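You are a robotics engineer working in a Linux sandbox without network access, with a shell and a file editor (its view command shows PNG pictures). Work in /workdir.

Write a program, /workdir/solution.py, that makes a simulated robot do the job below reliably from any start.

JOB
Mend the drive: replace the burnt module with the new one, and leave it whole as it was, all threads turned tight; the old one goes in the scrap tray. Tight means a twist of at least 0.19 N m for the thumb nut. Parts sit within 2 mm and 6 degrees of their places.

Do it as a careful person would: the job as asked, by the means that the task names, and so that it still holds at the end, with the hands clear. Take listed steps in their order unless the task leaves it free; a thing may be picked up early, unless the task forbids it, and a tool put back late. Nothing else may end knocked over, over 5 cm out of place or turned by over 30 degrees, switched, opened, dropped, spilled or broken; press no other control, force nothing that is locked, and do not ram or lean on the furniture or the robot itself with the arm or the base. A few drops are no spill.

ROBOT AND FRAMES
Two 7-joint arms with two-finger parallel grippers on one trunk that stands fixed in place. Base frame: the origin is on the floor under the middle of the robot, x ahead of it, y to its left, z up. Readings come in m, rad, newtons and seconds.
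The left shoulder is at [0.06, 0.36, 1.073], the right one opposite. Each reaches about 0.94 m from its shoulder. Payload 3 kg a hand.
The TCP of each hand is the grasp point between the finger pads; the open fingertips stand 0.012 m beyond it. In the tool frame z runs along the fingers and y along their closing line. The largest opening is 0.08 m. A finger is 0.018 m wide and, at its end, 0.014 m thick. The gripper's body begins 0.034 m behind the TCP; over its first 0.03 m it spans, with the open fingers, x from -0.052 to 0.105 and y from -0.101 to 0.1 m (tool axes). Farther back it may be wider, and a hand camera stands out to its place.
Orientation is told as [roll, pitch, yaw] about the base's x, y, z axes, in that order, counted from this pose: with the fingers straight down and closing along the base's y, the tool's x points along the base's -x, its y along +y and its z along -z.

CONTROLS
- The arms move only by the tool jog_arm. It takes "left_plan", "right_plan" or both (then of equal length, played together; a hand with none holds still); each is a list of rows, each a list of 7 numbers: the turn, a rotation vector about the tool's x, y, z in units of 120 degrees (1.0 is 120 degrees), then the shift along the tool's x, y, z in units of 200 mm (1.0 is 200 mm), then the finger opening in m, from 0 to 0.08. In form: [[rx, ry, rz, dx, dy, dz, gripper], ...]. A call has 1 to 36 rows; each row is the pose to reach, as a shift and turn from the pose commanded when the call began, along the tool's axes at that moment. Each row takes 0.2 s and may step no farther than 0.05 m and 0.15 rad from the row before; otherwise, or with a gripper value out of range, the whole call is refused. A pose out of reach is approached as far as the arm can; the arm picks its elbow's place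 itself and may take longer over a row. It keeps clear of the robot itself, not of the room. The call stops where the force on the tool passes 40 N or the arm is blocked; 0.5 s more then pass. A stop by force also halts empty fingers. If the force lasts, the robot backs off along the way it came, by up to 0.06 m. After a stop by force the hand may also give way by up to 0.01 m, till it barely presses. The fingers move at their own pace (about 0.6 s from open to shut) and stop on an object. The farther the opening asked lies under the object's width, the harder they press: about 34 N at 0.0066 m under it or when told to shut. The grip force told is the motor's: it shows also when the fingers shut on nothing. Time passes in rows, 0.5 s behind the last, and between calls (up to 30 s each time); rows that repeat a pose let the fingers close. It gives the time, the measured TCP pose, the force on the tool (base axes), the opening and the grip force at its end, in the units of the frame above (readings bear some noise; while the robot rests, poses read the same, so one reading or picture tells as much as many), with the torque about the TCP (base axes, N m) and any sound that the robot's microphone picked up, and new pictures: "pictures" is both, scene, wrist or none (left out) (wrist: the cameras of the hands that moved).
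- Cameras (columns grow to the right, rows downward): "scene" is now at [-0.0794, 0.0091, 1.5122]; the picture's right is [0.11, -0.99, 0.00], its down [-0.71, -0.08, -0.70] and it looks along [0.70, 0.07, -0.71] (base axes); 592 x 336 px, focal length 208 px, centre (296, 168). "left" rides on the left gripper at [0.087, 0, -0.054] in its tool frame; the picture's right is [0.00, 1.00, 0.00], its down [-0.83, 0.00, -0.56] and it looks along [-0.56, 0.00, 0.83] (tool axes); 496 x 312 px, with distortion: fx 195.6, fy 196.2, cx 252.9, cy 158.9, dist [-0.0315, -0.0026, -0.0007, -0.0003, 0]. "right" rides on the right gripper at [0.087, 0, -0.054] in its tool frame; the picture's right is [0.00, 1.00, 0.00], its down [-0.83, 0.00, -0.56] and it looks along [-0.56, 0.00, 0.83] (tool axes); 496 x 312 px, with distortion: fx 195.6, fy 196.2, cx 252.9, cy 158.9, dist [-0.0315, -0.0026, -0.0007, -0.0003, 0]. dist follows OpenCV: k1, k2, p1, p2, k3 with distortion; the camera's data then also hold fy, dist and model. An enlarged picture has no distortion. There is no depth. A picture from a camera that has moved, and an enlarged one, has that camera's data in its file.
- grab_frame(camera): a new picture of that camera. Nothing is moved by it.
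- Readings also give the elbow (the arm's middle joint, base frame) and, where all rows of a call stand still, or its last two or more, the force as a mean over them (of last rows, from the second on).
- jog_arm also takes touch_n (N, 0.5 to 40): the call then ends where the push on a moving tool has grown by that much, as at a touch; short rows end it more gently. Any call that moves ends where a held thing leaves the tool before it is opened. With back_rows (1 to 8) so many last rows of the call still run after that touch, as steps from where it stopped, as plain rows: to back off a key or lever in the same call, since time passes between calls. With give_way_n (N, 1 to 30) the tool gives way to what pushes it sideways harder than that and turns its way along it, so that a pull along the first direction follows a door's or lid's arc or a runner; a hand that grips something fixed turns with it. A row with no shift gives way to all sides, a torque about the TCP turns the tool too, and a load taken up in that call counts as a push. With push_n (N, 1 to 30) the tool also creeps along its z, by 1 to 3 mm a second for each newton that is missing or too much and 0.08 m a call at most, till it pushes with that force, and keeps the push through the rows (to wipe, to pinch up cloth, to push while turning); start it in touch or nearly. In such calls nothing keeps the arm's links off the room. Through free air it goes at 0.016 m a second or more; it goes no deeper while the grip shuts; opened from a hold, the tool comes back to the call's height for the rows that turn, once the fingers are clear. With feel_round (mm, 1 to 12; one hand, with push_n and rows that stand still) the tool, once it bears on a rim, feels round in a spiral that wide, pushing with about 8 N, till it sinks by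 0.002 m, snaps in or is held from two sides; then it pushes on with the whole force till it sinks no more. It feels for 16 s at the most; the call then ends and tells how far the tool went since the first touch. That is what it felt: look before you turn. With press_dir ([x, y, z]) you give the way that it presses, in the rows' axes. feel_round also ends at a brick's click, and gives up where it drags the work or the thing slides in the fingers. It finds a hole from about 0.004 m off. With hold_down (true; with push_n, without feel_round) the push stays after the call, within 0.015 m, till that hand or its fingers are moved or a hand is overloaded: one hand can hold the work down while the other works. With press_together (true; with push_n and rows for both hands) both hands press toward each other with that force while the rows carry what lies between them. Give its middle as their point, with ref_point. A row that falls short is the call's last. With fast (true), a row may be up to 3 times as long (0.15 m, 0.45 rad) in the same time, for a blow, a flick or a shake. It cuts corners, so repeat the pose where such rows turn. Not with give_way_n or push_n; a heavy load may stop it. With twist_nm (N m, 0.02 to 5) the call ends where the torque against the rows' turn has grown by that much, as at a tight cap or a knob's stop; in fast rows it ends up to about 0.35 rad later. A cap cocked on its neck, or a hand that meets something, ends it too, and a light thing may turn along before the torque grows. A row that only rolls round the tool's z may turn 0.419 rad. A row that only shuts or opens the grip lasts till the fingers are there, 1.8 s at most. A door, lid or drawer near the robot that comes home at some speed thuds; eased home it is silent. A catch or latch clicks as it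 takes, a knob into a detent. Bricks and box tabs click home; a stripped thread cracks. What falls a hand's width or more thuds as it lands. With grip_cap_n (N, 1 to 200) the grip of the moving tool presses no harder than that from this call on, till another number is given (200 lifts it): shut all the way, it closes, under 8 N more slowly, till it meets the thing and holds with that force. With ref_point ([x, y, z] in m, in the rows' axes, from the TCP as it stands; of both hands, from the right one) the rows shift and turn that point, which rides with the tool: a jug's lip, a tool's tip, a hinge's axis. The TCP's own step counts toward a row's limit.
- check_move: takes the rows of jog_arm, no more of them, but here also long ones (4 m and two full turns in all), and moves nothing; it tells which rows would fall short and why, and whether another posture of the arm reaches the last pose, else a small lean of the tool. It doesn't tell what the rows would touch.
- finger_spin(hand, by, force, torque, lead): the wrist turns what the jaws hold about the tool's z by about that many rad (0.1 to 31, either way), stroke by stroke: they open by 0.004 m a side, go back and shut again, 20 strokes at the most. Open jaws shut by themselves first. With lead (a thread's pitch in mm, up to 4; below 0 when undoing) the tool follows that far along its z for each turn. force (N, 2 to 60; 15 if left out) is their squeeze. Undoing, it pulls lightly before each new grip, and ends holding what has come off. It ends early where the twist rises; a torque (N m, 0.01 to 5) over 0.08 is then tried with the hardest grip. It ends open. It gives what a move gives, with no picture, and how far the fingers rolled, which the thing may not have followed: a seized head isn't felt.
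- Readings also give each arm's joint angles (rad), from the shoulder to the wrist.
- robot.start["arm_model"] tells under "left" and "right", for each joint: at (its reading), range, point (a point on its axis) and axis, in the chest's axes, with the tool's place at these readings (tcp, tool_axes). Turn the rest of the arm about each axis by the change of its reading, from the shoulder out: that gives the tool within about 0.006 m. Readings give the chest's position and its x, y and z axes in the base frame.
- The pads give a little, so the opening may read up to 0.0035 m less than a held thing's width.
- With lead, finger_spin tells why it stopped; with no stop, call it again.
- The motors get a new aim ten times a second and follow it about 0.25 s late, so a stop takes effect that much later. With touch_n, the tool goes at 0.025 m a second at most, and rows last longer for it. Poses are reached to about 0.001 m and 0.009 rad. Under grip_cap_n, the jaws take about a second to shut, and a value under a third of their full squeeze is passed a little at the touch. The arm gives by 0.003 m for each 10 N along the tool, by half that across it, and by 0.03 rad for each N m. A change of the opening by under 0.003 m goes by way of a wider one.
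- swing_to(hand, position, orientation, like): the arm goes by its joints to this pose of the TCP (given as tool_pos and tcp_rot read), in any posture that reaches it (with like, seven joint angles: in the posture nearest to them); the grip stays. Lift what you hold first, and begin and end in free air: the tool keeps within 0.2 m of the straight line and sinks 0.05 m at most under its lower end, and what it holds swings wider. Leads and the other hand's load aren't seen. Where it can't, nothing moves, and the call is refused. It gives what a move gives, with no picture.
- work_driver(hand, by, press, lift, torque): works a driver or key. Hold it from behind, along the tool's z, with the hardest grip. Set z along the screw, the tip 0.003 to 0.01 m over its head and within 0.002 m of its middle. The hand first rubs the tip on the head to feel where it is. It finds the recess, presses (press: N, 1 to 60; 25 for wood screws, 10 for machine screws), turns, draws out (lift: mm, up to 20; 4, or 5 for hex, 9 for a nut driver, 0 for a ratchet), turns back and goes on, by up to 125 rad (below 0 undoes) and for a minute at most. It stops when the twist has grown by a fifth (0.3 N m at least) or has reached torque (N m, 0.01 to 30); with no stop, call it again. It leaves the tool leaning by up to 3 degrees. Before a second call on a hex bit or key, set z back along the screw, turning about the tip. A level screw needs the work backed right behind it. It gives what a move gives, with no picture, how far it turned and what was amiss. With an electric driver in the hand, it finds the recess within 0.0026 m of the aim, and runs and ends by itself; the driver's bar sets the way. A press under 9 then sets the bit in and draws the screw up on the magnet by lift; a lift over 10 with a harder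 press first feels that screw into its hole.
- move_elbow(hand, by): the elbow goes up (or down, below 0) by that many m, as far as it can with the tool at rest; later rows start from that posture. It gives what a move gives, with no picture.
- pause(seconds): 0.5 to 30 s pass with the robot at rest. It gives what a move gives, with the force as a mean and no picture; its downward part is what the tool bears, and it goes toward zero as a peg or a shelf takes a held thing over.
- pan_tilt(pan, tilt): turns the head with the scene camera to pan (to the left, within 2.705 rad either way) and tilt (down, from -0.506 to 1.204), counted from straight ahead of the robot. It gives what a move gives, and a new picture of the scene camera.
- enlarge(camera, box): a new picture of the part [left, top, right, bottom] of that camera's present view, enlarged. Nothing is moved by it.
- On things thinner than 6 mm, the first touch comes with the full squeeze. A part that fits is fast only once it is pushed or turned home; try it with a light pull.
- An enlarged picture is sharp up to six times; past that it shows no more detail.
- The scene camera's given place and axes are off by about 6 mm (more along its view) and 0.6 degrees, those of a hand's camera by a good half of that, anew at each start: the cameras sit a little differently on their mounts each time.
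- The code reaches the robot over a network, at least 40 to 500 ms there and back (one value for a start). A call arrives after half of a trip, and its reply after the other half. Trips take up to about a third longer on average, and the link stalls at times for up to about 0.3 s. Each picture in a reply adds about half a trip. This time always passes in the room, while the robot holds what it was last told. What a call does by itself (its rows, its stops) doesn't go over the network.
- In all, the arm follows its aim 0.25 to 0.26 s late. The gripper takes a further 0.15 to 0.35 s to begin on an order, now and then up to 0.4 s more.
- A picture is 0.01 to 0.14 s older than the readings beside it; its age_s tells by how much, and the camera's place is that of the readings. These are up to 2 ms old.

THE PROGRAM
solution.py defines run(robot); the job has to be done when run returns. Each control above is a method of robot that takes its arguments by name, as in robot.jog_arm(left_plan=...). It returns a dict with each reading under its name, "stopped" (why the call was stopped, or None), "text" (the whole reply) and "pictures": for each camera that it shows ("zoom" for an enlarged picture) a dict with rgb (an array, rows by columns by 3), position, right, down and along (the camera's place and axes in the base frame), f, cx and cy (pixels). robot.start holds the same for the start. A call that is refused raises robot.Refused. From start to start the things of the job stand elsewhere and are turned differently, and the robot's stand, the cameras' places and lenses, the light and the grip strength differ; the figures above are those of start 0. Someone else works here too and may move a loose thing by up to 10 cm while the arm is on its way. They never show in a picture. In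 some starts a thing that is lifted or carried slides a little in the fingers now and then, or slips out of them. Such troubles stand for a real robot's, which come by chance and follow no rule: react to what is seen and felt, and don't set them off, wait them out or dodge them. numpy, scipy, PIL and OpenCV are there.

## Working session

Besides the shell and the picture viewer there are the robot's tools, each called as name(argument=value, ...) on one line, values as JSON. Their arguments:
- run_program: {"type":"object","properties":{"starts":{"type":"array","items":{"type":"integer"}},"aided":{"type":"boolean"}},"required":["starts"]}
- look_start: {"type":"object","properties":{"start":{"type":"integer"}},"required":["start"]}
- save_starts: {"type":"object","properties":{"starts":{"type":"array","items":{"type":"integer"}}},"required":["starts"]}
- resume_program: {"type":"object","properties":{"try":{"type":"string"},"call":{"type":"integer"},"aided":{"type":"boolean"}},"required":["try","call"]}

Start 0 reads:
time_s: 0.0
left_tool_pos: [0.5519, 0.2435, 1.035]
left_tcp_rot: [0.0, 0.0, 0.0]
left_ft_force: [-0.3, 1.0, 0.5]
left_torque: [-0.01, -0.04, 0.0]
left_finger_gap: 0.0801
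left_gripper_force: 0.1
left_joint angles: [0.152, -0.086, 0.08, 2.267, 0.009, 0.96, 0.227]
left_elbow: [0.1141, 0.3445, 1.3945]
right_tool_pos: [0.5378, -0.1331, 1.0997]
right_tcp_rot: [0.0, 0.0, 0.0]
right_ft_force: [-0.3, -1.0, -0.3]
right_torque: [0.02, -0.01, 0.01]
right_finger_gap: 0.0799
right_gripper_force: 0.1
right_joint angles: [0.356, -0.077, 0.086, 2.084, 0.007, 1.133, 0.438]
right_elbow: [0.1122, -0.3335, 1.393]
chest position: [-0.0, 0.0001, 1.0728]
chest axes: [[1.0, -0.0002, 0.0], [0.0002, 1.0, 0.0], [0.0, 0.0, 1.0]]
head pan, tilt: [0.106, 0.792]
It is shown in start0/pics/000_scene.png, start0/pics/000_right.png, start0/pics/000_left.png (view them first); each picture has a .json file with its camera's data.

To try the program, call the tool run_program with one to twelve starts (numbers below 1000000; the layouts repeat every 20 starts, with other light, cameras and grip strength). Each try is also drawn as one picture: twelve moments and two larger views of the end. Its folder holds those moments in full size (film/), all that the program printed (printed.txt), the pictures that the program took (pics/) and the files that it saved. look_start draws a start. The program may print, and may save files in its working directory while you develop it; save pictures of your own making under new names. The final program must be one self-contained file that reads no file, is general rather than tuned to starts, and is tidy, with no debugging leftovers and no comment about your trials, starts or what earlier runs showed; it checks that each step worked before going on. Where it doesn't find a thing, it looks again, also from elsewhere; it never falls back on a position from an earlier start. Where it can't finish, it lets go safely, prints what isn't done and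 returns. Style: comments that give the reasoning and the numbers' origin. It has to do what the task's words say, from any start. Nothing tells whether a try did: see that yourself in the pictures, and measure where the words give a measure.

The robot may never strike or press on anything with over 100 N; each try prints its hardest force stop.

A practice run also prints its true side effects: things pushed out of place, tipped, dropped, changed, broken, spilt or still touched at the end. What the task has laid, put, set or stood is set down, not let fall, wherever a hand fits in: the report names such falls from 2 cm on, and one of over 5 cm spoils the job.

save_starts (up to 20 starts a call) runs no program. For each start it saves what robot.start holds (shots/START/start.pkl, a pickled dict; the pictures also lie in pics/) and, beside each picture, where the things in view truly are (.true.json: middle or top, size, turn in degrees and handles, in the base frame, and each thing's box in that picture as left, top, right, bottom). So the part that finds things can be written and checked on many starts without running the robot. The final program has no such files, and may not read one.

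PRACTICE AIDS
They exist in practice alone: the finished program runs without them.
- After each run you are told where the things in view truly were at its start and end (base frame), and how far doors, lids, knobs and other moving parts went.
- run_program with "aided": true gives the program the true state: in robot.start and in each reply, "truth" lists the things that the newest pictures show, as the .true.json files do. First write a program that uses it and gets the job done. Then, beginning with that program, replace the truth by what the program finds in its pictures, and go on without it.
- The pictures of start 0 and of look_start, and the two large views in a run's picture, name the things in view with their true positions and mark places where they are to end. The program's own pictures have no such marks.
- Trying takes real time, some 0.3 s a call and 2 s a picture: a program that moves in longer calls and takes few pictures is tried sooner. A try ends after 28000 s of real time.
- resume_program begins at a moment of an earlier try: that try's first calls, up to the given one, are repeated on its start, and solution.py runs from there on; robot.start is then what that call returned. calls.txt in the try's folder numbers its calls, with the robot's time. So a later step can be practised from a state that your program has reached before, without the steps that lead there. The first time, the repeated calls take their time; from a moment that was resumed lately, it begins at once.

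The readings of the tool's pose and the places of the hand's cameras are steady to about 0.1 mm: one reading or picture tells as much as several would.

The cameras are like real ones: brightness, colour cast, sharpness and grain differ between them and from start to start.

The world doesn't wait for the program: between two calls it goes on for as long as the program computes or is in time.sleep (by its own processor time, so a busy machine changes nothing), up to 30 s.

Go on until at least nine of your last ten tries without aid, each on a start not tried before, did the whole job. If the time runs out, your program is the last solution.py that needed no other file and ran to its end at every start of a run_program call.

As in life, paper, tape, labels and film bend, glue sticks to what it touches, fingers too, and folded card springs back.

```bash
cd /workdir; ls -laR . | head -50; cat start0/pics/*.json; nproc; python3 --version
```

```text
.:
total 16
drwxr-xr-x  4 agent agent 4096 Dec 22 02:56 .
drwxr-xr-x 22 root  root  4096 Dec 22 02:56 ..
drwxr-xr-x  2 agent agent 4096 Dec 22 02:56 pics
drwxr-xr-x  3 agent agent 4096 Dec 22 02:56 start0

./pics:
total 8
drwxr-xr-x 2 agent agent 4096 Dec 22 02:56 .
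drwxr-xr-x 4 agent agent 4096 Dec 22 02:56 ..

./start0:
total 12
drwxr-xr-x 3 agent agent 4096 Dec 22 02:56 .
drwxr-xr-x 4 agent agent 4096 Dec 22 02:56 ..
drwxr-xr-x 2 agent agent 4096 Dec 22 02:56 pics

./start0/pics:
total 740
drwxr-xr-x 2 agent agent   4096 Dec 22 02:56 .
drwxr-xr-x 3 agent agent   4096 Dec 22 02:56 ..
-rw-r--r-- 1 agent agent    276 Jan  1  1970 000_left.json
-rw-r--r-- 1 agent agent 222643 Jan  1  1970 000_left.png
-rw-r--r-- 1 agent agent    277 Jan  1  1970 000_right.json
-rw-r--r-- 1 agent agent 226477 Jan  1  1970 000_right.png
-rw-r--r-- 1 agent agent    199 Jan  1  1970 000_scene.json
-rw-r--r-- 1 agent agent 280794 Jan  1  1970 000_scene.png
{"position": [0.465, 0.2436, 1.0885], "right": [0.0017, 1.0, 0.0002], "down": [0.8275, -0.0016, 0.5616], "along": [0.5616, -0.0008, -0.8275], "f": 195.6, "cx": 252.9, "cy": 158.9, "fy": 196.2, "dist": [-0.0315, -0.0026, -0.0007, -0.0003, 0], "model": "radial", "age_s": 0.037}{"position": [0.4519, -0.1325, 1.1527], "right": [0.002, 1.0, 0.0005], "down": [0.8274, -0.0019, 0.5617], "along": [0.5617, -0.0006, -0.8274], "f": 195.6, "cx": 252.9, "cy": 158.9, "fy": 196.2, "dist": [-0.0315, -0.0026, -0.0007, -0.0003, 0], "model": "radial", "age_s": 0.044}{"position": [-0.0794, 0.0091, 1.5122], "right": [0.1068, -0.9943, 0.0], "down": [-0.7086, -0.0761, -0.7015], "along": [0.6975, 0.0749, -0.7126], "f": 207.5, "cx": 296.0, "cy": 168.0, "age_s": 0.031}2
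Python 3.13.15
```

View /workdir/start0/pics/000_scene.png

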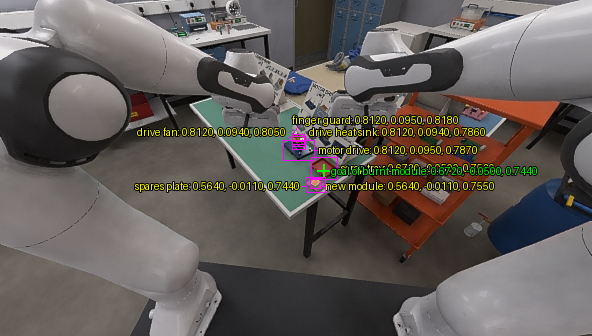

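View /workdir/start0/pics/000_right.png

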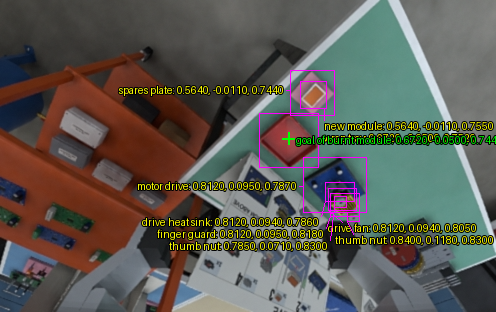

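View /workdir/start0/pics/000_left.png

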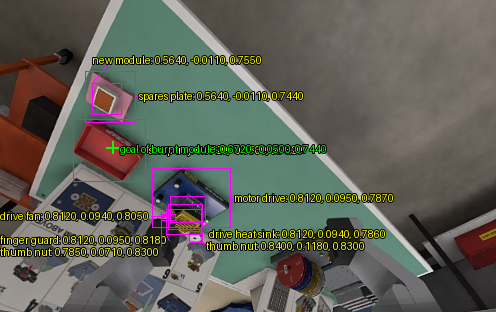

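save_starts(starts=[0,1,2,3,4,5,6,7,8,9,10,11,12,13,14,15,16,17,18,19])

```text
shots/0: start.pkl, pics/000_scene.true.json, pics/000_right.true.json, pics/000_left.true.json
shots/1: start.pkl, pics/000_scene.true.json, pics/000_right.true.json, pics/000_left.true.json
shots/2: start.pkl, pics/000_scene.true.json, pics/000_right.true.json, pics/000_left.true.json
shots/3: start.pkl, pics/000_scene.true.json, pics/000_right.true.json, pics/000_left.true.json
shots/4: start.pkl, pics/000_scene.true.json, pics/000_right.true.json, pics/000_left.true.json
shots/5: start.pkl, pics/000_scene.true.json, pics/000_right.true.json, pics/000_left.true.json
shots/6: start.pkl, pics/000_scene.true.json, pics/000_right.true.json, pics/000_left.true.json
shots/7: start.pkl, pics/000_scene.true.json, pics/000_right.true.json, pics/000_left.true.json
shots/8: start.pkl, pics/000_scene.true.json, pics/000_right.true.json, pics/000_left.true.json
shots/9: start.pkl, pics/000_scene.true.json, pics/000_right.true.json, pics/000_left.true.json
shots/10: start.pkl, pics/000_scene.true.json, pics/000_right.true.json, pics/000_left.true.json
shots/11: start.pkl, pics/000_scene.true.json, pics/000_right.true.json, pics/000_left.true.json
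shots/12: start.pkl, pics/000_scene.true.json, pics/000_right.true.json, pics/000_left.true.json
shots/13: start.pkl, pics/000_scene.true.json, pics/000_right.true.json, pics/000_left.true.json
shots/14: start.pkl, pics/000_scene.true.json, pics/000_right.true.json, pics/000_left.true.json
shots/15: start.pkl, pics/000_scene.true.json, pics/000_right.true.json, pics/000_left.true.json
shots/16: start.pkl, pics/000_scene.true.json, pics/000_right.true.json, pics/000_left.true.json
shots/17: start.pkl, pics/000_scene.true.json, pics/000_right.true.json, pics/000_left.true.json
shots/18: start.pkl, pics/000_scene.true.json, pics/000_right.true.json, pics/000_left.true.json
shots/19: start.pkl, pics/000_scene.true.json, pics/000_right.true.json, pics/000_left.true.json
```

look_start(start=1)

```text
time_s: 0.0
left_tool_pos: [0.448, 0.4498, 1.1149]
left_tcp_rot: [0.0, 0.0, 0.0]
left_ft_force: [0.3, -1.2, -0.3]
left_torque: [-0.01, 0.04, 0.0]
left_finger_gap: 0.0799
left_gripper_force: 0.0
left_joint angles: [-0.162, -0.492, -0.058, 2.45, -0.03, 1.183, -0.202]
left_elbow: [-0.0163, 0.3515, 1.3902]
right_tool_pos: [0.5867, -0.007, 1.1129]
right_tcp_rot: [0.0, 0.0, 0.0]
right_ft_force: [-0.3, -0.4, 0.0]
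right_torque: [-0.03, -0.01, 0.01]
right_finger_gap: 0.08
right_gripper_force: 0.0
right_joint angles: [0.511, 0.241, 0.089, 1.646, -0.023, 1.257, 0.606]
right_elbow: [0.1919, -0.2766, 1.3625]
chest position: [0.0001, -0.0, 1.0731]
chest axes: [[1.0, -0.0002, 0.0], [0.0002, 1.0, 0.0], [0.0, 0.0, 1.0]]
head pan, tilt: [0.223, 0.857]
pictures: runs/002_start1/pics/000_scene.png, runs/002_start1/pics/000_right.png, runs/002_start1/pics/000_left.png
```

```bash
cd /workdir; cat shots/0/pics/000_scene.true.json; echo; cat shots/0/pics/000_left.true.json; echo; python3 -c "
import pickle
s=pickle.load(open('shots/0/start.pkl','rb'))
for k,v in s.items():
    if k=='pictures':
        for c,p in v.items(): print(c,{a:(b if a!='rgb' else b.shape) for a,b in p.items()})
    else: print(k,repr(v))
"; pip list 2>/dev/null
```

```text
{"time_s": 0.0, "things": [{"name": "motor drive", "centre": [0.812, 0.095, 0.787], "size": [0.15, 0.11, 0.094], "yaw": -140.0, "tilt": 0, "foot_top_z": [0.74, 0.833], "box": [283, 140, 314, 160]}, {"name": "new module", "centre": [0.564, -0.011, 0.755], "size": [0.04, 0.032, 0.014], "yaw": -38.0, "tilt": 0, "foot_top_z": [0.748, 0.762], "box": [310, 178, 321, 188]}, {"name": "drive heat sink", "centre": [0.812, 0.094, 0.786], "size": [0.088, 0.05, 0.024], "yaw": -140.0, "tilt": 0, "foot_top_z": [0.774, 0.798], "box": [292, 141, 305, 149]}, {"name": "drive fan", "centre": [0.812, 0.094, 0.805], "size": [0.088, 0.05, 0.015], "yaw": -140.0, "tilt": 0, "foot_top_z": [0.798, 0.813], "box": [292, 136, 305, 146]}, {"name": "finger guard", "centre": [0.812, 0.095, 0.818], "size": [0.088, 0.05, 0.01], "yaw": -140.0, "tilt": 0, "foot_top_z": [0.813, 0.823], "box": [292, 134, 304, 144]}, {"name": "thumb nut", "centre": [0.84, 0.118, 0.83], "size": [0.026, 0.026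, 0.015], "yaw": -140.0, "tilt": 0, "foot_top_z": [0.823, 0.838]}, {"name": "thumb nut", "centre": [0.785, 0.071, 0.83], "size": [0.026, 0.026, 0.015], "yaw": -140.0, "tilt": 0, "foot_top_z": [0.823, 0.838]}, {"name": "scrap tray", "top": [0.672, -0.05, 0.744], "size": [0.1, 0.08], "yaw": -135.0}, {"name": "spares plate", "centre": [0.564, -0.011, 0.744], "size": [0.07, 0.06, 0.008], "yaw": -128.0, "tilt": 0, "foot_top_z": [0.74, 0.748], "box": [306, 177, 325, 192]}, {"name": "scrap tray", "centre": [0.672, -0.05, 0.752], "size": [0.11, 0.09, 0.025], "yaw": -135.0, "tilt": 0, "foot_top_z": [0.74, 0.765], "box": [311, 157, 337, 179]}]}
{"time_s": 0.0, "things": [{"name": "motor drive", "centre": [0.812, 0.095, 0.787], "size": [0.15, 0.11, 0.094], "yaw": -140.0, "tilt": 0, "foot_top_z": [0.74, 0.833], "box": [152, 168, 230, 227]}, {"name": "new module", "centre": [0.564, -0.011, 0.755], "size": [0.04, 0.032, 0.014], "yaw": -38.0, "tilt": 0, "foot_top_z": [0.748, 0.762], "box": [92, 83, 121, 114]}, {"name": "drive heat sink", "centre": [0.812, 0.094, 0.786], "size": [0.088, 0.05, 0.024], "yaw": -140.0, "tilt": 0, "foot_top_z": [0.774, 0.798], "box": [170, 196, 205, 222]}, {"name": "drive fan", "centre": [0.812, 0.094, 0.805], "size": [0.088, 0.05, 0.015], "yaw": -140.0, "tilt": 0, "foot_top_z": [0.798, 0.813], "box": [168, 204, 202, 229]}, {"name": "finger guard", "centre": [0.812, 0.095, 0.818], "size": [0.088, 0.05, 0.01], "yaw": -140.0, "tilt": 0, "foot_top_z": [0.813, 0.823], "box": [166, 209, 201, 234]}, {"name": "thumb nut", "centre": [0.84, 0.118, 0.83], "size": [0.026, 0.026, 0.015], "yaw": -140.0, "tilt": 0, "foot_top_z": [0.823, 0.838], "box": [189, 231, 202, 242]}, {"name": "thumb nut", "centre": [0.785, 0.071, 0.83], "size": [0.026, 0.026, 0.015], "yaw": -140.0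, "tilt": 0, "foot_top_z": [0.823, 0.838], "box": [161, 214, 175, 220]}, {"name": "scrap tray", "top": [0.672, -0.05, 0.744], "size": [0.1, 0.08], "yaw": -135.0}, {"name": "spares plate", "centre": [0.564, -0.011, 0.744], "size": [0.07, 0.06, 0.008], "yaw": -128.0, "tilt": 0, "foot_top_z": [0.74, 0.748], "box": [85, 71, 135, 122]}, {"name": "scrap tray", "centre": [0.672, -0.05, 0.752], "size": [0.11, 0.09, 0.025], "yaw": -135.0, "tilt": 0, "foot_top_z": [0.74, 0.765], "box": [73, 119, 145, 181]}]}
stopped None
text 'time_s: 0.0\nleft_tool_pos: [0.5519, 0.2435, 1.035]\nleft_tcp_rot: [0.0, 0.0, 0.0]\nleft_ft_force: [-0.3, 1.0, 0.5]\nleft_torque: [-0.01, -0.04, 0.0]\nleft_finger_gap: 0.0801\nleft_gripper_force: 0.1\nleft_joint angles: [0.152, -0.086, 0.08, 2.267, 0.009, 0.96, 0.227]\nleft_elbow: [0.1141, 0.3445, 1.3945]\nright_tool_pos: [0.5378, -0.1331, 1.0997]\nright_tcp_rot: [0.0, 0.0, 0.0]\nright_ft_force: [-0.3, -1.0, -0.3]\nright_torque: [0.02, -0.01, 0.01]\nright_finger_gap: 0.0799\nright_gripper_force: 0.1\nright_joint angles: [0.356, -0.077, 0.086, 2.084, 0.007, 1.133, 0.438]\nright_elbow: [0.1122, -0.3335, 1.393]\nchest position: [-0.0, 0.0001, 1.0728]\nchest axes: [[1.0, -0.0002, 0.0], [0.0002, 1.0, 0.0], [0.0, 0.0, 1.0]]\nhead pan, tilt: [0.106, 0.792]'
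time_s 0.0
left_tool_pos [0.5519, 0.2435, 1.035]
left_tcp_rot [0.0, 0.0, 0.0]
left_ft_force [-0.3, 1.0, 0.5]
left_torque [-0.01, -0.04, 0.0]
left_finger_gap 0.0801
left_gripper_force 0.1
left_joint angles [0.152, -0.086, 0.08, 2.267, 0.009, 0.96, 0.227]
left_elbow [0.1141, 0.3445, 1.3945]
right_tool_pos [0.5378, -0.1331, 1.0997]
right_tcp_rot [0.0, 0.0, 0.0]
right_ft_force [-0.3, -1.0, -0.3]
right_torque [0.02, -0.01, 0.01]
right_finger_gap 0.0799
right_gripper_force 0.1
right_joint angles [0.356, -0.077, 0.086, 2.084, 0.007, 1.133, 0.438]
right_elbow [0.1122, -0.3335, 1.393]
chest position [-0.0, 0.0001, 1.0728]
chest axes [[1.0, -0.0002, 0.0], [0.0002, 1.0, 0.0], [0.0, 0.0, 1.0]]
head pan, tilt [0.106, 0.792]
scene {'position': array([-0.0794,  0.0091,  1.5122]), 'right': array([ 0.1068, -0.9943,  0.    ]), 'down': array([-0.7086, -0.0761, -0.7015]), 'along': array([ 0.6975,  0.0749, -0.7126]), 'f': 207.5, 'cx': 296.0, 'cy': 168.0, 'age_s': 0.031, 'rgb': (336, 592, 3)}
right {'position': array([ 0.4519, -0.1325,  1.1527]), 'right': array([2.e-03, 1.e+00, 5.e-04]), 'down': array([ 0.8274, -0.0019,  0.5617]), 'along': array([ 5.617e-01, -6.000e-04, -8.274e-01]), 'f': 195.6, 'cx': 252.9, 'cy': 158.9, 'fy': 196.2, 'dist': array([-0.0315, -0.0026, -0.0007, -0.0003,  0.    ]), 'model': 'radial', 'age_s': 0.044, 'rgb': (312, 496, 3)}
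left {'position': array([0.465 , 0.2436, 1.0885]), 'right': array([1.7e-03, 1.0e+00, 2.0e-04]), 'down': array([ 0.8275, -0.0016,  0.5616]), 'along': array([ 5.616e-01, -8.000e-04, -8.275e-01]), 'f': 195.6, 'cx': 252.9, 'cy': 158.9, 'fy': 196.2, 'dist': array([-0.0315, -0.0026, -0.0007, -0.0003,  0.    ]), 'model': 'radial', 'age_s': 0.037, 'rgb': (312, 496, 3)}
arm_model {'left': {'at': [0.15202, -0.08465, 0.07941, 2.26631, 0.00838, 0.95976, 0.22619], 'range': [[-2.86234, 2.86234], [-1.72788, 1.72788], [-2.86234, 2.86234], [0.10472, 3.03687], [-2.86234, 2.86234], [-0.57596, 3.12414], [-3.64774, 2.07694]], 'point': [[0.06, 0.36, 0.0], [0.06, 0.36, 0.0], [0.0336, 0.364, 0.3149], [0.1136, 0.3452, 0.3218], [0.466, 0.2632, 0.169], [0.466, 0.2632, 0.169], [0.5518, 0.2435, 0.062]], 'axis': [[0.0, 0.0, -1.0], [0.1515, 0.9885, 0.0], [0.0836, -0.0128, -0.9964], [0.2292, 0.9734, 0.0067], [-0.7981, 0.1839, 0.5738], [0.2245, 0.9745, -0.0001], [0.0001, 0.0001, 1.0]], 'slides': [False, False, False, False, False, False, False], 'tcp': [0.5518, 0.2435, -0.038], 'tool_axes': [[-1.0, 0.0002, 0.0001], [0.0002, 1.0, -0.0001], [-0.0001, -0.0001, -1.0]]}, 'right': {'at': [0.35587, -0.07645, 0.08535, 2.0841, 0.00716, 1.13359, 0.43808], 'range': [[-2.86234, 2.86234], [-1.72788, 1.72788], [-2.86234, 2.86234], [0.10472, 3.03687], [-2.86234, 2.86234], [-0.57596, 3.12414], [-3.64774, 2.07694]], 'point': [[0.06, -0.36, 0.0], [0.06, -0.36, 0.0], [0.0374, -0.3684, 0.3151], [0.1118, -0.3333, 0.3214], [0.4582, -0.1704, 0.2335], [0.4582, -0.1704, 0.2335], [0.5379, -0.133, 0.1265]], 'axis': [[0.0, 0.0, 1.0], [-0.3485, 0.9373, 0.0], [-0.0715, -0.0266, 0.9971], [-0.4268, 0.9043, -0.0065], [0.8204, 0.3842, -0.4234], [-0.4241, 0.9056, 0.0], [0.0001, 0.0, -1.0]], 'slides': [False, False, False, False, False, False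, False], 'tcp': [0.5379, -0.133, 0.0265], 'tool_axes': [[-1.0, 0.0002, -0.0001], [0.0002, 1.0, 0.0], [0.0001, 0.0, -1.0]]}}
```

View /workdir/runs/002_start1/pics/000_scene.png

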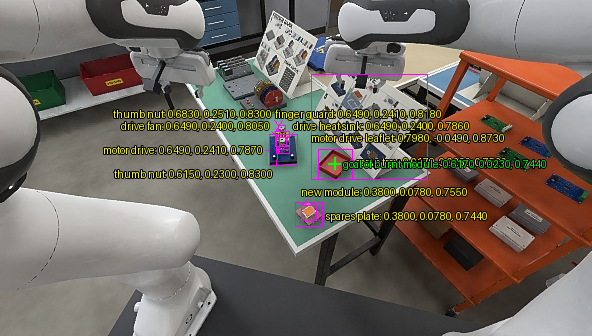

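```bash
cd /workdir; cat > tab.py <<'E'
import json,pickle,numpy as np
for s in range(20):
    seen={}
    for c in ['scene','left','right']:
        for t in json.load(open(f'shots/{s}/pics/000_{c}.true.json'))['things']:
            k=(t['name'],tuple(t.get('centre',t.get('top'))))
            seen.setdefault(k,dict(t,cams=''))['cams']+=c[0]
    st=pickle.load(open(f'shots/{s}/start.pkl','rb'))
    print('---',s,st['left_tool_pos'],st['right_tool_pos'],st['head pan, tilt'],st['pictures']['scene']['position'],st['pictures']['scene']['f'],st['pictures']['left']['f'])
    for k,t in seen.items():
        if 'top' in t: continue
        print('   ',k[0].ljust(22),k[1],t['size'],t['yaw'],t.get('tilt'),t.get('foot_top_z'),t['cams'])
E
python3 tab.py
```

```text
--- 0 [0.5519, 0.2435, 1.035] [0.5378, -0.1331, 1.0997] [0.106, 0.792] [-0.0794  0.0091  1.5122] 207.5 195.6
    motor drive            (0.812, 0.095, 0.787) [0.15, 0.11, 0.094] -140.0 0 [0.74, 0.833] slr
    new module             (0.564, -0.011, 0.755) [0.04, 0.032, 0.014] -38.0 0 [0.748, 0.762] slr
    drive heat sink        (0.812, 0.094, 0.786) [0.088, 0.05, 0.024] -140.0 0 [0.774, 0.798] slr
    drive fan              (0.812, 0.094, 0.805) [0.088, 0.05, 0.015] -140.0 0 [0.798, 0.813] slr
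    finger guard           (0.812, 0.095, 0.818) [0.088, 0.05, 0.01] -140.0 0 [0.813, 0.823] slr
    thumb nut              (0.84, 0.118, 0.83) [0.026, 0.026, 0.015] -140.0 0 [0.823, 0.838] slr
    thumb nut              (0.785, 0.071, 0.83) [0.026, 0.026, 0.015] -140.0 0 [0.823, 0.838] slr
    spares plate           (0.564, -0.011, 0.744) [0.07, 0.06, 0.008] -128.0 0 [0.74, 0.748] slr
    scrap tray             (0.672, -0.05, 0.752) [0.11, 0.09, 0.025] -135.0 0 [0.74, 0.765] slr
--- 1 [0.448, 0.4498, 1.1149] [0.5867, -0.007, 1.1129] [0.223, 0.857] [-0.0844  0.018   1.5069] 263.8 195.6
    motor drive            (0.649, 0.241, 0.787) [0.15, 0.11, 0.094] -163.0 0 [0.74, 0.833] slr
    new module             (0.38, 0.078, 0.755) [0.04, 0.032, 0.014] -38.0 0 [0.748, 0.762] slr
    drive heat sink        (0.649, 0.24, 0.786) [0.088, 0.05, 0.024] -163.0 0 [0.774, 0.798] slr
    drive fan              (0.649, 0.24, 0.805) [0.088, 0.05, 0.015] -163.0 0 [0.798, 0.813] slr
    finger guard           (0.649, 0.241, 0.818) [0.088, 0.05, 0.01] -163.0 0 [0.813, 0.823] slr
    thumb nut              (0.683, 0.251, 0.83) [0.026, 0.026, 0.015] -163.0 0 [0.823, 0.838] slr
    thumb nut              (0.615, 0.23, 0.83) [0.026, 0.026, 0.015] -163.0 0 [0.823, 0.838] slr
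    motor drive leaflet    (0.798, -0.049, 0.873) [0.42, 0.193, 0.265] -135.0 0 [0.74, 1.005] slr
    scrap tray             (0.617, 0.023, 0.752) [0.11, 0.09, 0.025] -25.0 0 [0.74, 0.765] slr
    spares plate           (0.38, 0.078, 0.744) [0.07, 0.06, 0.008] -128.0 0 [0.74, 0.748] slr
--- 2 [0.4534, 0.3943, 1.1086] [0.4083, -0.0433, 1.0608] [0.246, 0.864] [-0.0852  0.0197  1.5063] 221.7 195.6
    motor drive            (0.66, 0.194, 0.787) [0.15, 0.11, 0.094] -119.0 0 [0.74, 0.833] slr
    new module             (0.415, 0.03, 0.755) [0.04, 0.032, 0.014] -27.0 0 [0.748, 0.762] slr
    drive heat sink        (0.66, 0.193, 0.786) [0.088, 0.05, 0.024] -119.0 0 [0.774, 0.798] slr
    drive fan              (0.66, 0.193, 0.805) [0.088, 0.05, 0.015] -119.0 0 [0.798, 0.813] slr
    finger guard           (0.66, 0.194, 0.818) [0.088, 0.05, 0.01] -119.0 0 [0.813, 0.823] slr
    thumb nut              (0.677, 0.225, 0.83) [0.026, 0.026, 0.015] -119.0 0 [0.823, 0.838] slr
    thumb nut              (0.643, 0.162, 0.83) [0.026, 0.026, 0.015] -119.0 0 [0.823, 0.838] slr
    spares plate           (0.415, 0.03, 0.744) [0.07, 0.06, 0.008] -117.0 0 [0.74, 0.748] slr
    scrap tray             (0.53, -0.049, 0.752) [0.11, 0.09, 0.025] -135.0 0 [0.74, 0.765] slr
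--- 3 [0.5255, 0.3546, 1.1021] [0.4787, -0.0795, 1.0711] [0.094, 0.822] [-0.0808  0.0078  1.5098] 207.6 195.6
    motor drive            (0.768, 0.138, 0.787) [0.15, 0.11, 0.094] -129.0 0 [0.74, 0.833] slr
    new module             (0.445, 0.008, 0.755) [0.04, 0.032, 0.014] -60.0 0 [0.748, 0.762] slr
    drive heat sink        (0.768, 0.138, 0.786) [0.088, 0.05, 0.024] -129.0 0 [0.774, 0.798] slr
    drive fan              (0.768, 0.138, 0.805) [0.088, 0.05, 0.015] -129.0 0 [0.798, 0.813] slr
    finger guard           (0.768, 0.138, 0.818) [0.088, 0.05, 0.01] -129.0 0 [0.813, 0.823] slr
    thumb nut              (0.791, 0.166, 0.83) [0.026, 0.026, 0.015] -129.0 0 [0.823, 0.838] slr
    thumb nut              (0.746, 0.11, 0.83) [0.026, 0.026, 0.015] -129.0 0 [0.823, 0.838] slr
    scrap tray             (0.558, -0.093, 0.752) [0.11, 0.09, 0.025] 166.0 0 [0.74, 0.765] slr
    spares plate           (0.445, 0.008, 0.744) [0.07, 0.06, 0.008] -150.0 0 [0.74, 0.748] slr
    motor drive leaflet    (0.798, -0.119, 0.873) [0.42, 0.193, 0.265] -135.0 0 [0.74, 1.005] slr
--- 4 [0.4553, 0.3675, 1.1096] [0.4093, -0.0304, 1.0989] [0.173, 0.86] [-0.0837  0.0141  1.5067] 277.5 195.6
    motor drive            (0.663, 0.245, 0.787) [0.15, 0.11, 0.094] -129.0 0 [0.74, 0.833] slr
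    new module             (0.35, 0.107, 0.755) [0.04, 0.032, 0.014] -57.0 0 [0.748, 0.762] slr
    drive heat sink        (0.663, 0.245, 0.786) [0.088, 0.05, 0.024] -129.0 0 [0.774, 0.798] slr
    drive fan              (0.663, 0.245, 0.805) [0.088, 0.05, 0.015] -129.0 0 [0.798, 0.813] slr
    finger guard           (0.663, 0.245, 0.818) [0.088, 0.05, 0.01] -129.0 0 [0.813, 0.823] slr
    thumb nut              (0.686, 0.273, 0.83) [0.026, 0.026, 0.015] -129.0 0 [0.823, 0.838] slr
    thumb nut              (0.64, 0.217, 0.83) [0.026, 0.026, 0.015] -129.0 0 [0.823, 0.838] slr
    spares plate           (0.35, 0.107, 0.744) [0.07, 0.06, 0.008] -147.0 0 [0.74, 0.748] slr
    scrap tray             (0.575, -0.011, 0.752) [0.11, 0.09, 0.025] -77.0 0 [0.74, 0.765] slr
--- 5 [0.4572, 0.2873, 1.0692] [0.5519, -0.1694, 1.0804] [0.154, 0.827] [-0.0818  0.0127  1.5093] 227.3 195.6
    motor drive            (0.745, 0.137, 0.787) [0.15, 0.11, 0.094] -90.0 0 [0.74, 0.833] slr
    new module             (0.505, -0.022, 0.755) [0.04, 0.032, 0.014] -41.0 0 [0.748, 0.762] slr
    drive heat sink        (0.745, 0.137, 0.786) [0.088, 0.05, 0.024] -90.0 0 [0.774, 0.798] slr
    drive fan              (0.745, 0.137, 0.805) [0.088, 0.05, 0.015] -90.0 0 [0.798, 0.813] slr
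    finger guard           (0.745, 0.137, 0.818) [0.088, 0.05, 0.01] -90.0 0 [0.813, 0.823] slr
    thumb nut              (0.745, 0.173, 0.83) [0.026, 0.026, 0.015] -90.0 0 [0.823, 0.838] slr
    thumb nut              (0.745, 0.101, 0.83) [0.026, 0.026, 0.015] -90.0 0 [0.823, 0.838] slr
    scrap tray             (0.601, -0.12, 0.752) [0.11, 0.09, 0.025] -135.0 0 [0.74, 0.765] slr
    spares plate           (0.505, -0.022, 0.744) [0.07, 0.06, 0.008] -131.0 0 [0.74, 0.748] slr
    motor drive leaflet    (0.874, -0.086, 0.873) [0.42, 0.193, 0.265] -134.0 0 [0.74, 1.005] slr
--- 6 [0.4851, 0.2363, 1.0901] [0.5879, -0.2312, 1.0875] [-0.038, 0.806] [-0.0796 -0.0032  1.5111] 216.0 195.6
    motor drive            (0.667, 0.054, 0.787) [0.15, 0.11, 0.094] -160.0 0 [0.74, 0.833] slr
    new module             (0.523, -0.071, 0.755) [0.04, 0.032, 0.014] -32.0 0 [0.748, 0.762] slr
    drive heat sink        (0.667, 0.054, 0.786) [0.088, 0.05, 0.024] -160.0 0 [0.774, 0.798] slr
    drive fan              (0.667, 0.054, 0.805) [0.088, 0.05, 0.015] -160.0 0 [0.798, 0.813] slr
    finger guard           (0.667, 0.054, 0.818) [0.088, 0.05, 0.01] -160.0 0 [0.813, 0.823] slr
    thumb nut              (0.701, 0.066, 0.83) [0.026, 0.026, 0.015] -160.0 0 [0.823, 0.838] slr
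    thumb nut              (0.633, 0.041, 0.83) [0.026, 0.026, 0.015] -160.0 0 [0.823, 0.838] slr
    scrap tray             (0.601, -0.191, 0.752) [0.11, 0.09, 0.025] -135.0 0 [0.74, 0.765] slr
    spares plate           (0.523, -0.071, 0.744) [0.07, 0.06, 0.008] -122.0 0 [0.74, 0.748] slr
    motor drive leaflet    (0.88, -0.172, 0.873) [0.42, 0.193, 0.265] -137.0 0 [0.74, 1.005] slr
--- 7 [0.5033, 0.4675, 1.0809] [0.6899, -0.1089, 1.0888] [0.024, 0.88] [-0.0836  0.002   1.5051] 203.2 195.6
    motor drive            (0.64, 0.216, 0.787) [0.15, 0.11, 0.094] -133.0 0 [0.74, 0.833] slr
    new module             (0.394, 0.021, 0.755) [0.04, 0.032, 0.014] -50.0 0 [0.748, 0.762] slr
    drive heat sink        (0.641, 0.216, 0.786) [0.088, 0.05, 0.024] -133.0 0 [0.774, 0.798] slr
    drive fan              (0.641, 0.216, 0.805) [0.088, 0.05, 0.015] -133.0 0 [0.798, 0.813] slr
    finger guard           (0.64, 0.216, 0.818) [0.088, 0.05, 0.01] -133.0 0 [0.813, 0.823] slr
    thumb nut              (0.665, 0.242, 0.83) [0.026, 0.026, 0.015] -133.0 0 [0.823, 0.838] slr
    thumb nut              (0.616, 0.19, 0.83) [0.026, 0.026, 0.015] -133.0 0 [0.823, 0.838] slr
    motor drive leaflet    (0.808, -0.059, 0.873) [0.42, 0.193, 0.265] -134.0 0 [0.74, 1.005] slr
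    scrap tray             (0.527, -0.084, 0.752) [0.11, 0.09, 0.025] -148.0 0 [0.74, 0.765] slr
--- 8 [0.5224, 0.2881, 1.0182] [0.5443, -0.1843, 1.0292] [-0.091, 0.806] [-0.0799 -0.0076  1.5111] 272.8 195.6
    motor drive            (0.77, 0.065, 0.787) [0.15, 0.11, 0.094] -123.0 0 [0.74, 0.833] slr
    new module             (0.488, -0.151, 0.755) [0.04, 0.032, 0.014] -44.0 0 [0.748, 0.762] slr
    drive heat sink        (0.77, 0.065, 0.786) [0.088, 0.05, 0.024] -123.0 0 [0.774, 0.798] slr
    drive fan              (0.77, 0.065, 0.805) [0.088, 0.05, 0.015] -123.0 0 [0.798, 0.813] slr
    finger guard           (0.77, 0.065, 0.818) [0.088, 0.05, 0.01] -123.0 0 [0.813, 0.823] slr
    thumb nut              (0.79, 0.095, 0.83) [0.026, 0.026, 0.015] -123.0 0 [0.823, 0.838] slr
    thumb nut              (0.75, 0.035, 0.83) [0.026, 0.026, 0.015] -123.0 0 [0.823, 0.838] slr
    burnt module           (0.77, 0.065, 0.767) [0.04, 0.032, 0.014] -123.0 0 [0.76, 0.774] slr
    scrap tray             (0.614, -0.188, 0.752) [0.11, 0.09, 0.025] 66.0 0 [0.74, 0.765] slr
    spares plate           (0.488, -0.151, 0.744) [0.07, 0.06, 0.008] -134.0 0 [0.74, 0.748] slr
    motor drive leaflet    (0.833, -0.226, 0.873) [0.42, 0.193, 0.265] -135.0 0 [0.74, 1.005] slr
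--- 9 [0.6085, 0.2752, 1.0282] [0.5636, -0.2105, 1.0821] [-0.115, 0.888] [-0.0847 -0.0092  1.5044] 201.2 195.6
    motor drive            (0.703, 0.079, 0.787) [0.15, 0.11, 0.094] -150.0 0 [0.74, 0.833] slr
    new module             (0.437, -0.018, 0.755) [0.04, 0.032, 0.014] -57.0 0 [0.748, 0.762] slr
    drive heat sink        (0.703, 0.079, 0.786) [0.088, 0.05, 0.024] -150.0 0 [0.774, 0.798] slr
    drive fan              (0.703, 0.079, 0.805) [0.088, 0.05, 0.015] -150.0 0 [0.798, 0.813] slr
    finger guard           (0.703, 0.079, 0.818) [0.088, 0.05, 0.01] -150.0 0 [0.813, 0.823] slr
    thumb nut              (0.734, 0.097, 0.83) [0.026, 0.026, 0.015] -150.0 0 [0.823, 0.838] slr
    thumb nut              (0.672, 0.06, 0.83) [0.026, 0.026, 0.015] -150.0 0 [0.823, 0.838] slr
    motor drive leaflet    (0.747, -0.146, 0.873) [0.42, 0.193, 0.265] -135.0 0 [0.74, 1.005] slr
    scrap tray             (0.546, -0.086, 0.752) [0.11, 0.09, 0.025] 171.0 0 [0.74, 0.765] slr
    placer nozzle          (0.868, 0.371, 0.769) [0.016, 0.016, 0.032] -135.0 0 [0.753, 0.785] slr
    mini reel              (0.919, 0.285, 0.793) [0.011, 0.1, 0.1] -135.0 1 [0.742, 0.844] slr
    spares plate           (0.437, -0.018, 0.744) [0.07, 0.06, 0.008] -147.0 0 [0.74, 0.748] slr
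    mini reel              (0.943, 0.309, 0.793) [0.011, 0.1, 0.1] -135.0 1 [0.742, 0.844] slr
    placer nozzle          (0.904, 0.408, 0.769) [0.016, 0.016, 0.032] -135.0 0 [0.753, 0.785] slr
    reel stand             (0.933, 0.343, 0.751) [0.136, 0.186, 0.023] -135.0 0 [0.74, 0.763] slr
--- 10 [0.4864, 0.222, 1.0694] [0.5534, -0.1893, 1.0342] [0.131, 0.864] [-0.0834  0.0106  1.5063] 207.6 195.6
    motor drive            (0.701, 0.069, 0.787) [0.15, 0.11, 0.094] -134.0 0 [0.74, 0.833] slr
    new module             (0.439, -0.028, 0.755) [0.04, 0.032, 0.014] -44.0 0 [0.748, 0.762] slr
    drive heat sink        (0.701, 0.069, 0.786) [0.088, 0.05, 0.024] -134.0 0 [0.774, 0.798] slr
    drive fan              (0.701, 0.069, 0.805) [0.088, 0.05, 0.015] -134.0 0 [0.798, 0.813] slr
    finger guard           (0.701, 0.069, 0.818) [0.088, 0.05, 0.01] -134.0 0 [0.813, 0.823] slr
    thumb nut              (0.726, 0.095, 0.83) [0.026, 0.026, 0.015] -134.0 0 [0.823, 0.838] slr
    thumb nut              (0.677, 0.043, 0.83) [0.026, 0.026, 0.015] -134.0 0 [0.823, 0.838] slr
    scrap tray             (0.601, -0.12, 0.752) [0.11, 0.09, 0.025] -135.0 0 [0.74, 0.765] slr
    spares plate           (0.439, -0.028, 0.744) [0.07, 0.06, 0.008] -134.0 0 [0.74, 0.748] slr
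    motor drive leaflet    (0.84, -0.134, 0.873) [0.42, 0.193, 0.265] -135.0 0 [0.74, 1.005] slr
--- 11 [0.4717, 0.2715, 1.1123] [0.4878, -0.1709, 1.0802] [-0.014, 0.888] [-8.4200e-02 -1.1000e-03  1.5043e+00] 211.2 195.6
    motor drive            (0.597, 0.07, 0.787) [0.15, 0.11, 0.094] -163.0 0 [0.74, 0.833] slr
    new module             (0.355, -0.074, 0.755) [0.04, 0.032, 0.014] -54.0 0 [0.748, 0.762] slr
    drive heat sink        (0.597, 0.07, 0.786) [0.088, 0.05, 0.024] -163.0 0 [0.774, 0.798] slr
    drive fan              (0.597, 0.07, 0.805) [0.088, 0.05, 0.015] -163.0 0 [0.798, 0.813] slr
    finger guard           (0.597, 0.07, 0.818) [0.088, 0.05, 0.01] -163.0 0 [0.813, 0.823] slr
    thumb nut              (0.632, 0.081, 0.83) [0.026, 0.026, 0.015] -163.0 0 [0.823, 0.838] slr
    thumb nut              (0.563, 0.059, 0.83) [0.026, 0.026, 0.015] -163.0 0 [0.823, 0.838] slr
    scrap tray             (0.561, -0.139, 0.752) [0.11, 0.09, 0.025] -13.0 0 [0.74, 0.765] slr
    spares plate           (0.355, -0.074, 0.744) [0.07, 0.06, 0.008] -144.0 0 [0.74, 0.748] slr
    motor drive leaflet    (0.832, -0.15, 0.873) [0.42, 0.193, 0.265] -133.0 0 [0.74, 1.005] slr
--- 12 [0.5753, 0.3593, 1.0798] [0.6225, -0.1665, 1.0599] [0.058, 0.838] [-0.0814  0.0048  1.5085] 206.7 195.6
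    motor drive            (0.743, 0.097, 0.787) [0.15, 0.11, 0.094] -120.0 0 [0.74, 0.833] slr
    new module             (0.44, -0.056, 0.755) [0.04, 0.032, 0.014] -47.0 0 [0.748, 0.762] slr
    drive heat sink        (0.743, 0.097, 0.786) [0.088, 0.05, 0.024] -120.0 0 [0.774, 0.798] slr
    drive fan              (0.743, 0.097, 0.805) [0.088, 0.05, 0.015] -120.0 0 [0.798, 0.813] slr
    finger guard           (0.743, 0.097, 0.818) [0.088, 0.05, 0.01] -120.0 0 [0.813, 0.823] slr
    thumb nut              (0.761, 0.128, 0.83) [0.026, 0.026, 0.015] -120.0 0 [0.823, 0.838] slr
    thumb nut              (0.725, 0.066, 0.83) [0.026, 0.026, 0.015] -120.0 0 [0.823, 0.838] slr
    motor drive leaflet    (0.807, -0.182, 0.873) [0.42, 0.193, 0.265] -134.0 0 [0.74, 1.005] slr
    scrap tray             (0.53, -0.191, 0.752) [0.11, 0.09, 0.025] -135.0 0 [0.74, 0.765] slr
    spares plate           (0.44, -0.056, 0.744) [0.07, 0.06, 0.008] -137.0 0 [0.74, 0.748] slr
    placer nozzle          (0.868, 0.3, 0.769) [0.016, 0.016, 0.032] -135.0 0 [0.753, 0.785] slr
--- 13 [0.4761, 0.3403, 1.0971] [0.6823, -0.1059, 1.0908] [0.134, 0.848] [-0.0827  0.011   1.5076] 246.4 195.6
    motor drive            (0.637, 0.193, 0.787) [0.15, 0.11, 0.094] -87.0 0 [0.74, 0.833] slr
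    new module             (0.416, -0.018, 0.755) [0.04, 0.032, 0.014] -36.0 0 [0.748, 0.762] slr
    drive heat sink        (0.637, 0.193, 0.786) [0.088, 0.05, 0.024] -87.0 0 [0.774, 0.798] slr
    drive fan              (0.637, 0.193, 0.805) [0.088, 0.05, 0.015] -87.0 0 [0.798, 0.813] slr
    finger guard           (0.637, 0.193, 0.818) [0.088, 0.05, 0.01] -87.0 0 [0.813, 0.823] slr
    thumb nut              (0.635, 0.229, 0.83) [0.026, 0.026, 0.015] -87.0 0 [0.823, 0.838] slr
    thumb nut              (0.639, 0.157, 0.83) [0.026, 0.026, 0.015] -87.0 0 [0.823, 0.838] slr
    motor drive leaflet    (0.824, -0.078, 0.873) [0.42, 0.193, 0.265] -136.0 0 [0.74, 1.005] slr
    scrap tray             (0.53, -0.12, 0.752) [0.11, 0.09, 0.025] -135.0 0 [0.74, 0.765] slr
    spares plate           (0.416, -0.018, 0.744) [0.07, 0.06, 0.008] -126.0 0 [0.74, 0.748] slr
--- 14 [0.4782, 0.2902, 1.1153] [0.4074, -0.0512, 1.0892] [0.031, 0.829] [-0.0809  0.0027  1.5091] 269.2 195.6
    motor drive            (0.765, 0.198, 0.787) [0.15, 0.11, 0.094] -125.0 0 [0.74, 0.833] slr
    new module             (0.481, 0.014, 0.755) [0.04, 0.032, 0.014] -54.0 0 [0.748, 0.762] slr
    drive heat sink        (0.765, 0.198, 0.786) [0.088, 0.05, 0.024] -125.0 0 [0.774, 0.798] slr
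    drive fan              (0.765, 0.198, 0.805) [0.088, 0.05, 0.015] -125.0 0 [0.798, 0.813] slr
    finger guard           (0.765, 0.198, 0.818) [0.088, 0.05, 0.01] -125.0 0 [0.813, 0.823] slr
    thumb nut              (0.786, 0.227, 0.83) [0.026, 0.026, 0.015] -125.0 0 [0.823, 0.838] slr
    thumb nut              (0.745, 0.168, 0.83) [0.026, 0.026, 0.015] -125.0 0 [0.823, 0.838] slr
    spares plate           (0.481, 0.014, 0.744) [0.07, 0.06, 0.008] -144.0 0 [0.74, 0.748] slr
    scrap tray             (0.677, -0.028, 0.752) [0.11, 0.09, 0.025] -62.0 0 [0.74, 0.765] slr
--- 15 [0.4877, 0.2314, 1.0742] [0.5302, -0.2827, 1.0972] [-0.054, 0.838] [-0.0814 -0.0045  1.5086] 263.6 195.6
    motor drive            (0.582, 0.004, 0.787) [0.15, 0.11, 0.094] -146.0 0 [0.74, 0.833] slr
    new module             (0.471, -0.131, 0.755) [0.04, 0.032, 0.014] -39.0 0 [0.748, 0.762] slr
    drive heat sink        (0.582, 0.004, 0.786) [0.088, 0.05, 0.024] -146.0 0 [0.774, 0.798] slr
    drive fan              (0.582, 0.004, 0.805) [0.088, 0.05, 0.015] -146.0 0 [0.798, 0.813] slr
    finger guard           (0.582, 0.004, 0.818) [0.088, 0.05, 0.01] -146.0 0 [0.813, 0.823] slr
    thumb nut              (0.612, 0.025, 0.83) [0.026, 0.026, 0.015] -146.0 0 [0.823, 0.838] slr
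    thumb nut              (0.552, -0.016, 0.83) [0.026, 0.026, 0.015] -146.0 0 [0.823, 0.838] slr
    scrap tray             (0.55, -0.208, 0.752) [0.11, 0.09, 0.025] -111.0 0 [0.74, 0.765] slr
    spares plate           (0.471, -0.131, 0.744) [0.07, 0.06, 0.008] -129.0 0 [0.74, 0.748] slr
--- 16 [0.4814, 0.3233, 1.1078] [0.4816, -0.0598, 1.0376] [0.271, 0.876] [-0.0864  0.0216  1.5054] 222.6 195.6
    motor drive            (0.691, 0.11, 0.787) [0.15, 0.11, 0.094] -145.0 0 [0.74, 0.833] slr
    new module             (0.382, 0.084, 0.755) [0.04, 0.032, 0.014] -56.0 0 [0.748, 0.762] slr
    drive heat sink        (0.691, 0.109, 0.786) [0.088, 0.05, 0.024] -145.0 0 [0.774, 0.798] slr
    drive fan              (0.691, 0.109, 0.805) [0.088, 0.05, 0.015] -145.0 0 [0.798, 0.813] slr
    finger guard           (0.691, 0.11, 0.818) [0.088, 0.05, 0.01] -145.0 0 [0.813, 0.823] slr
    thumb nut              (0.72, 0.13, 0.83) [0.026, 0.026, 0.015] -145.0 0 [0.823, 0.838] slr
    thumb nut              (0.661, 0.089, 0.83) [0.026, 0.026, 0.015] -145.0 0 [0.823, 0.838] slr
    spares plate           (0.382, 0.084, 0.744) [0.07, 0.06, 0.008] -146.0 0 [0.74, 0.748] slr
    motor drive leaflet    (0.798, -0.049, 0.873) [0.42, 0.193, 0.265] -135.0 0 [0.74, 1.005] slr
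    scrap tray             (0.497, 0.192, 0.752) [0.11, 0.09, 0.025] -52.0 0 [0.74, 0.765] slr
--- 17 [0.5429, 0.3654, 1.0544] [0.5107, -0.1759, 1.0983] [-0.019, 0.815] [-0.0801 -0.0016  1.5104] 228.2 195.6
    motor drive            (0.681, 0.119, 0.787) [0.15, 0.11, 0.094] -80.0 0 [0.74, 0.833] slr
    new module             (0.448, -0.036, 0.755) [0.04, 0.032, 0.014] -42.0 0 [0.748, 0.762] slr
    drive heat sink        (0.681, 0.119, 0.786) [0.088, 0.05, 0.024] -80.0 0 [0.774, 0.798] slr
    drive fan              (0.681, 0.119, 0.805) [0.088, 0.05, 0.015] -80.0 0 [0.798, 0.813] slr
    finger guard           (0.681, 0.119, 0.818) [0.088, 0.05, 0.01] -80.0 0 [0.813, 0.823] slr
    thumb nut              (0.675, 0.154, 0.83) [0.026, 0.026, 0.015] -80.0 0 [0.823, 0.838] slr
    thumb nut              (0.687, 0.083, 0.83) [0.026, 0.026, 0.015] -80.0 0 [0.823, 0.838] slr
    scrap tray             (0.636, -0.156, 0.752) [0.11, 0.09, 0.025] -135.0 0 [0.74, 0.765] slr
    spares plate           (0.448, -0.036, 0.744) [0.07, 0.06, 0.008] -132.0 0 [0.74, 0.748] slr
--- 18 [0.5909, 0.3053, 1.0872] [0.5545, -0.2003, 1.076] [0.148, 0.853] [-0.0831  0.0122  1.5071] 234.2 195.6
    motor drive            (0.681, 0.115, 0.787) [0.15, 0.11, 0.094] -172.0 0 [0.74, 0.833] slr
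    new module             (0.545, 0.027, 0.755) [0.04, 0.032, 0.014] -48.0 0 [0.748, 0.762] slr
    drive heat sink        (0.681, 0.115, 0.786) [0.088, 0.05, 0.024] -172.0 0 [0.774, 0.798] slr
    drive fan              (0.681, 0.115, 0.805) [0.088, 0.05, 0.015] -172.0 0 [0.798, 0.813] slr
    finger guard           (0.681, 0.115, 0.818) [0.088, 0.05, 0.01] -172.0 0 [0.813, 0.823] slr
    thumb nut              (0.717, 0.12, 0.83) [0.026, 0.026, 0.015] -172.0 0 [0.823, 0.838] slr
    thumb nut              (0.645, 0.11, 0.83) [0.026, 0.026, 0.015] -172.0 0 [0.823, 0.838] slr
    scrap tray             (0.53, -0.12, 0.752) [0.11, 0.09, 0.025] -135.0 0 [0.74, 0.765] slr
    motor drive leaflet    (0.785, -0.111, 0.873) [0.42, 0.193, 0.265] -136.0 0 [0.74, 1.005] slr
    spares plate           (0.545, 0.027, 0.744) [0.07, 0.06, 0.008] -138.0 0 [0.74, 0.748] slr
    placer nozzle          (0.868, 0.371, 0.769) [0.016, 0.016, 0.032] -135.0 0 [0.753, 0.785] slr
    mini reel              (0.919, 0.285, 0.793) [0.011, 0.1, 0.1] -135.0 1 [0.742, 0.844] slr
--- 19 [0.5453, 0.2666, 1.0615] [0.5413, -0.2244, 1.1158] [-0.059, 0.806] [-0.0798 -0.005   1.5112] 263.9 195.6
    motor drive            (0.774, 0.066, 0.787) [0.15, 0.11, 0.094] -161.0 0 [0.74, 0.833] slr
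    new module             (0.467, -0.109, 0.755) [0.04, 0.032, 0.014] -41.0 0 [0.748, 0.762] slr
    drive heat sink        (0.774, 0.065, 0.786) [0.088, 0.05, 0.024] -161.0 0 [0.774, 0.798] slr
    drive fan              (0.774, 0.065, 0.805) [0.088, 0.05, 0.015] -161.0 0 [0.798, 0.813] slr
    finger guard           (0.774, 0.066, 0.818) [0.088, 0.05, 0.01] -161.0 0 [0.813, 0.823] slr
    thumb nut              (0.808, 0.077, 0.83) [0.026, 0.026, 0.015] -161.0 0 [0.823, 0.838] slr
    thumb nut              (0.74, 0.054, 0.83) [0.026, 0.026, 0.015] -161.0 0 [0.823, 0.838] slr
    spares plate           (0.467, -0.109, 0.744) [0.07, 0.06, 0.008] -131.0 0 [0.74, 0.748] slr
    scrap tray             (0.701, -0.124, 0.752) [0.11, 0.09, 0.025] 22.0 0 [0.74, 0.765] slr
```

```bash
cd /workdir; mkdir -p v; python3 -c "
import pickle,numpy as np,cv2
ims=[pickle.load(open(f'shots/{s}/start.pkl','rb'))['pictures']['scene']['rgb'] for s in range(20)]
for k in range(2):
    sub=ims[k*10:k*10+10]+[np.zeros_like(ims[0])]*2
    M=np.vstack([np.hstack(sub[i*3:i*3+3]) for i in range(4)])
    cv2.imwrite(f'v/scenes{k}.png',M[:,:,::-1])
"
```

```text
(no output)
```

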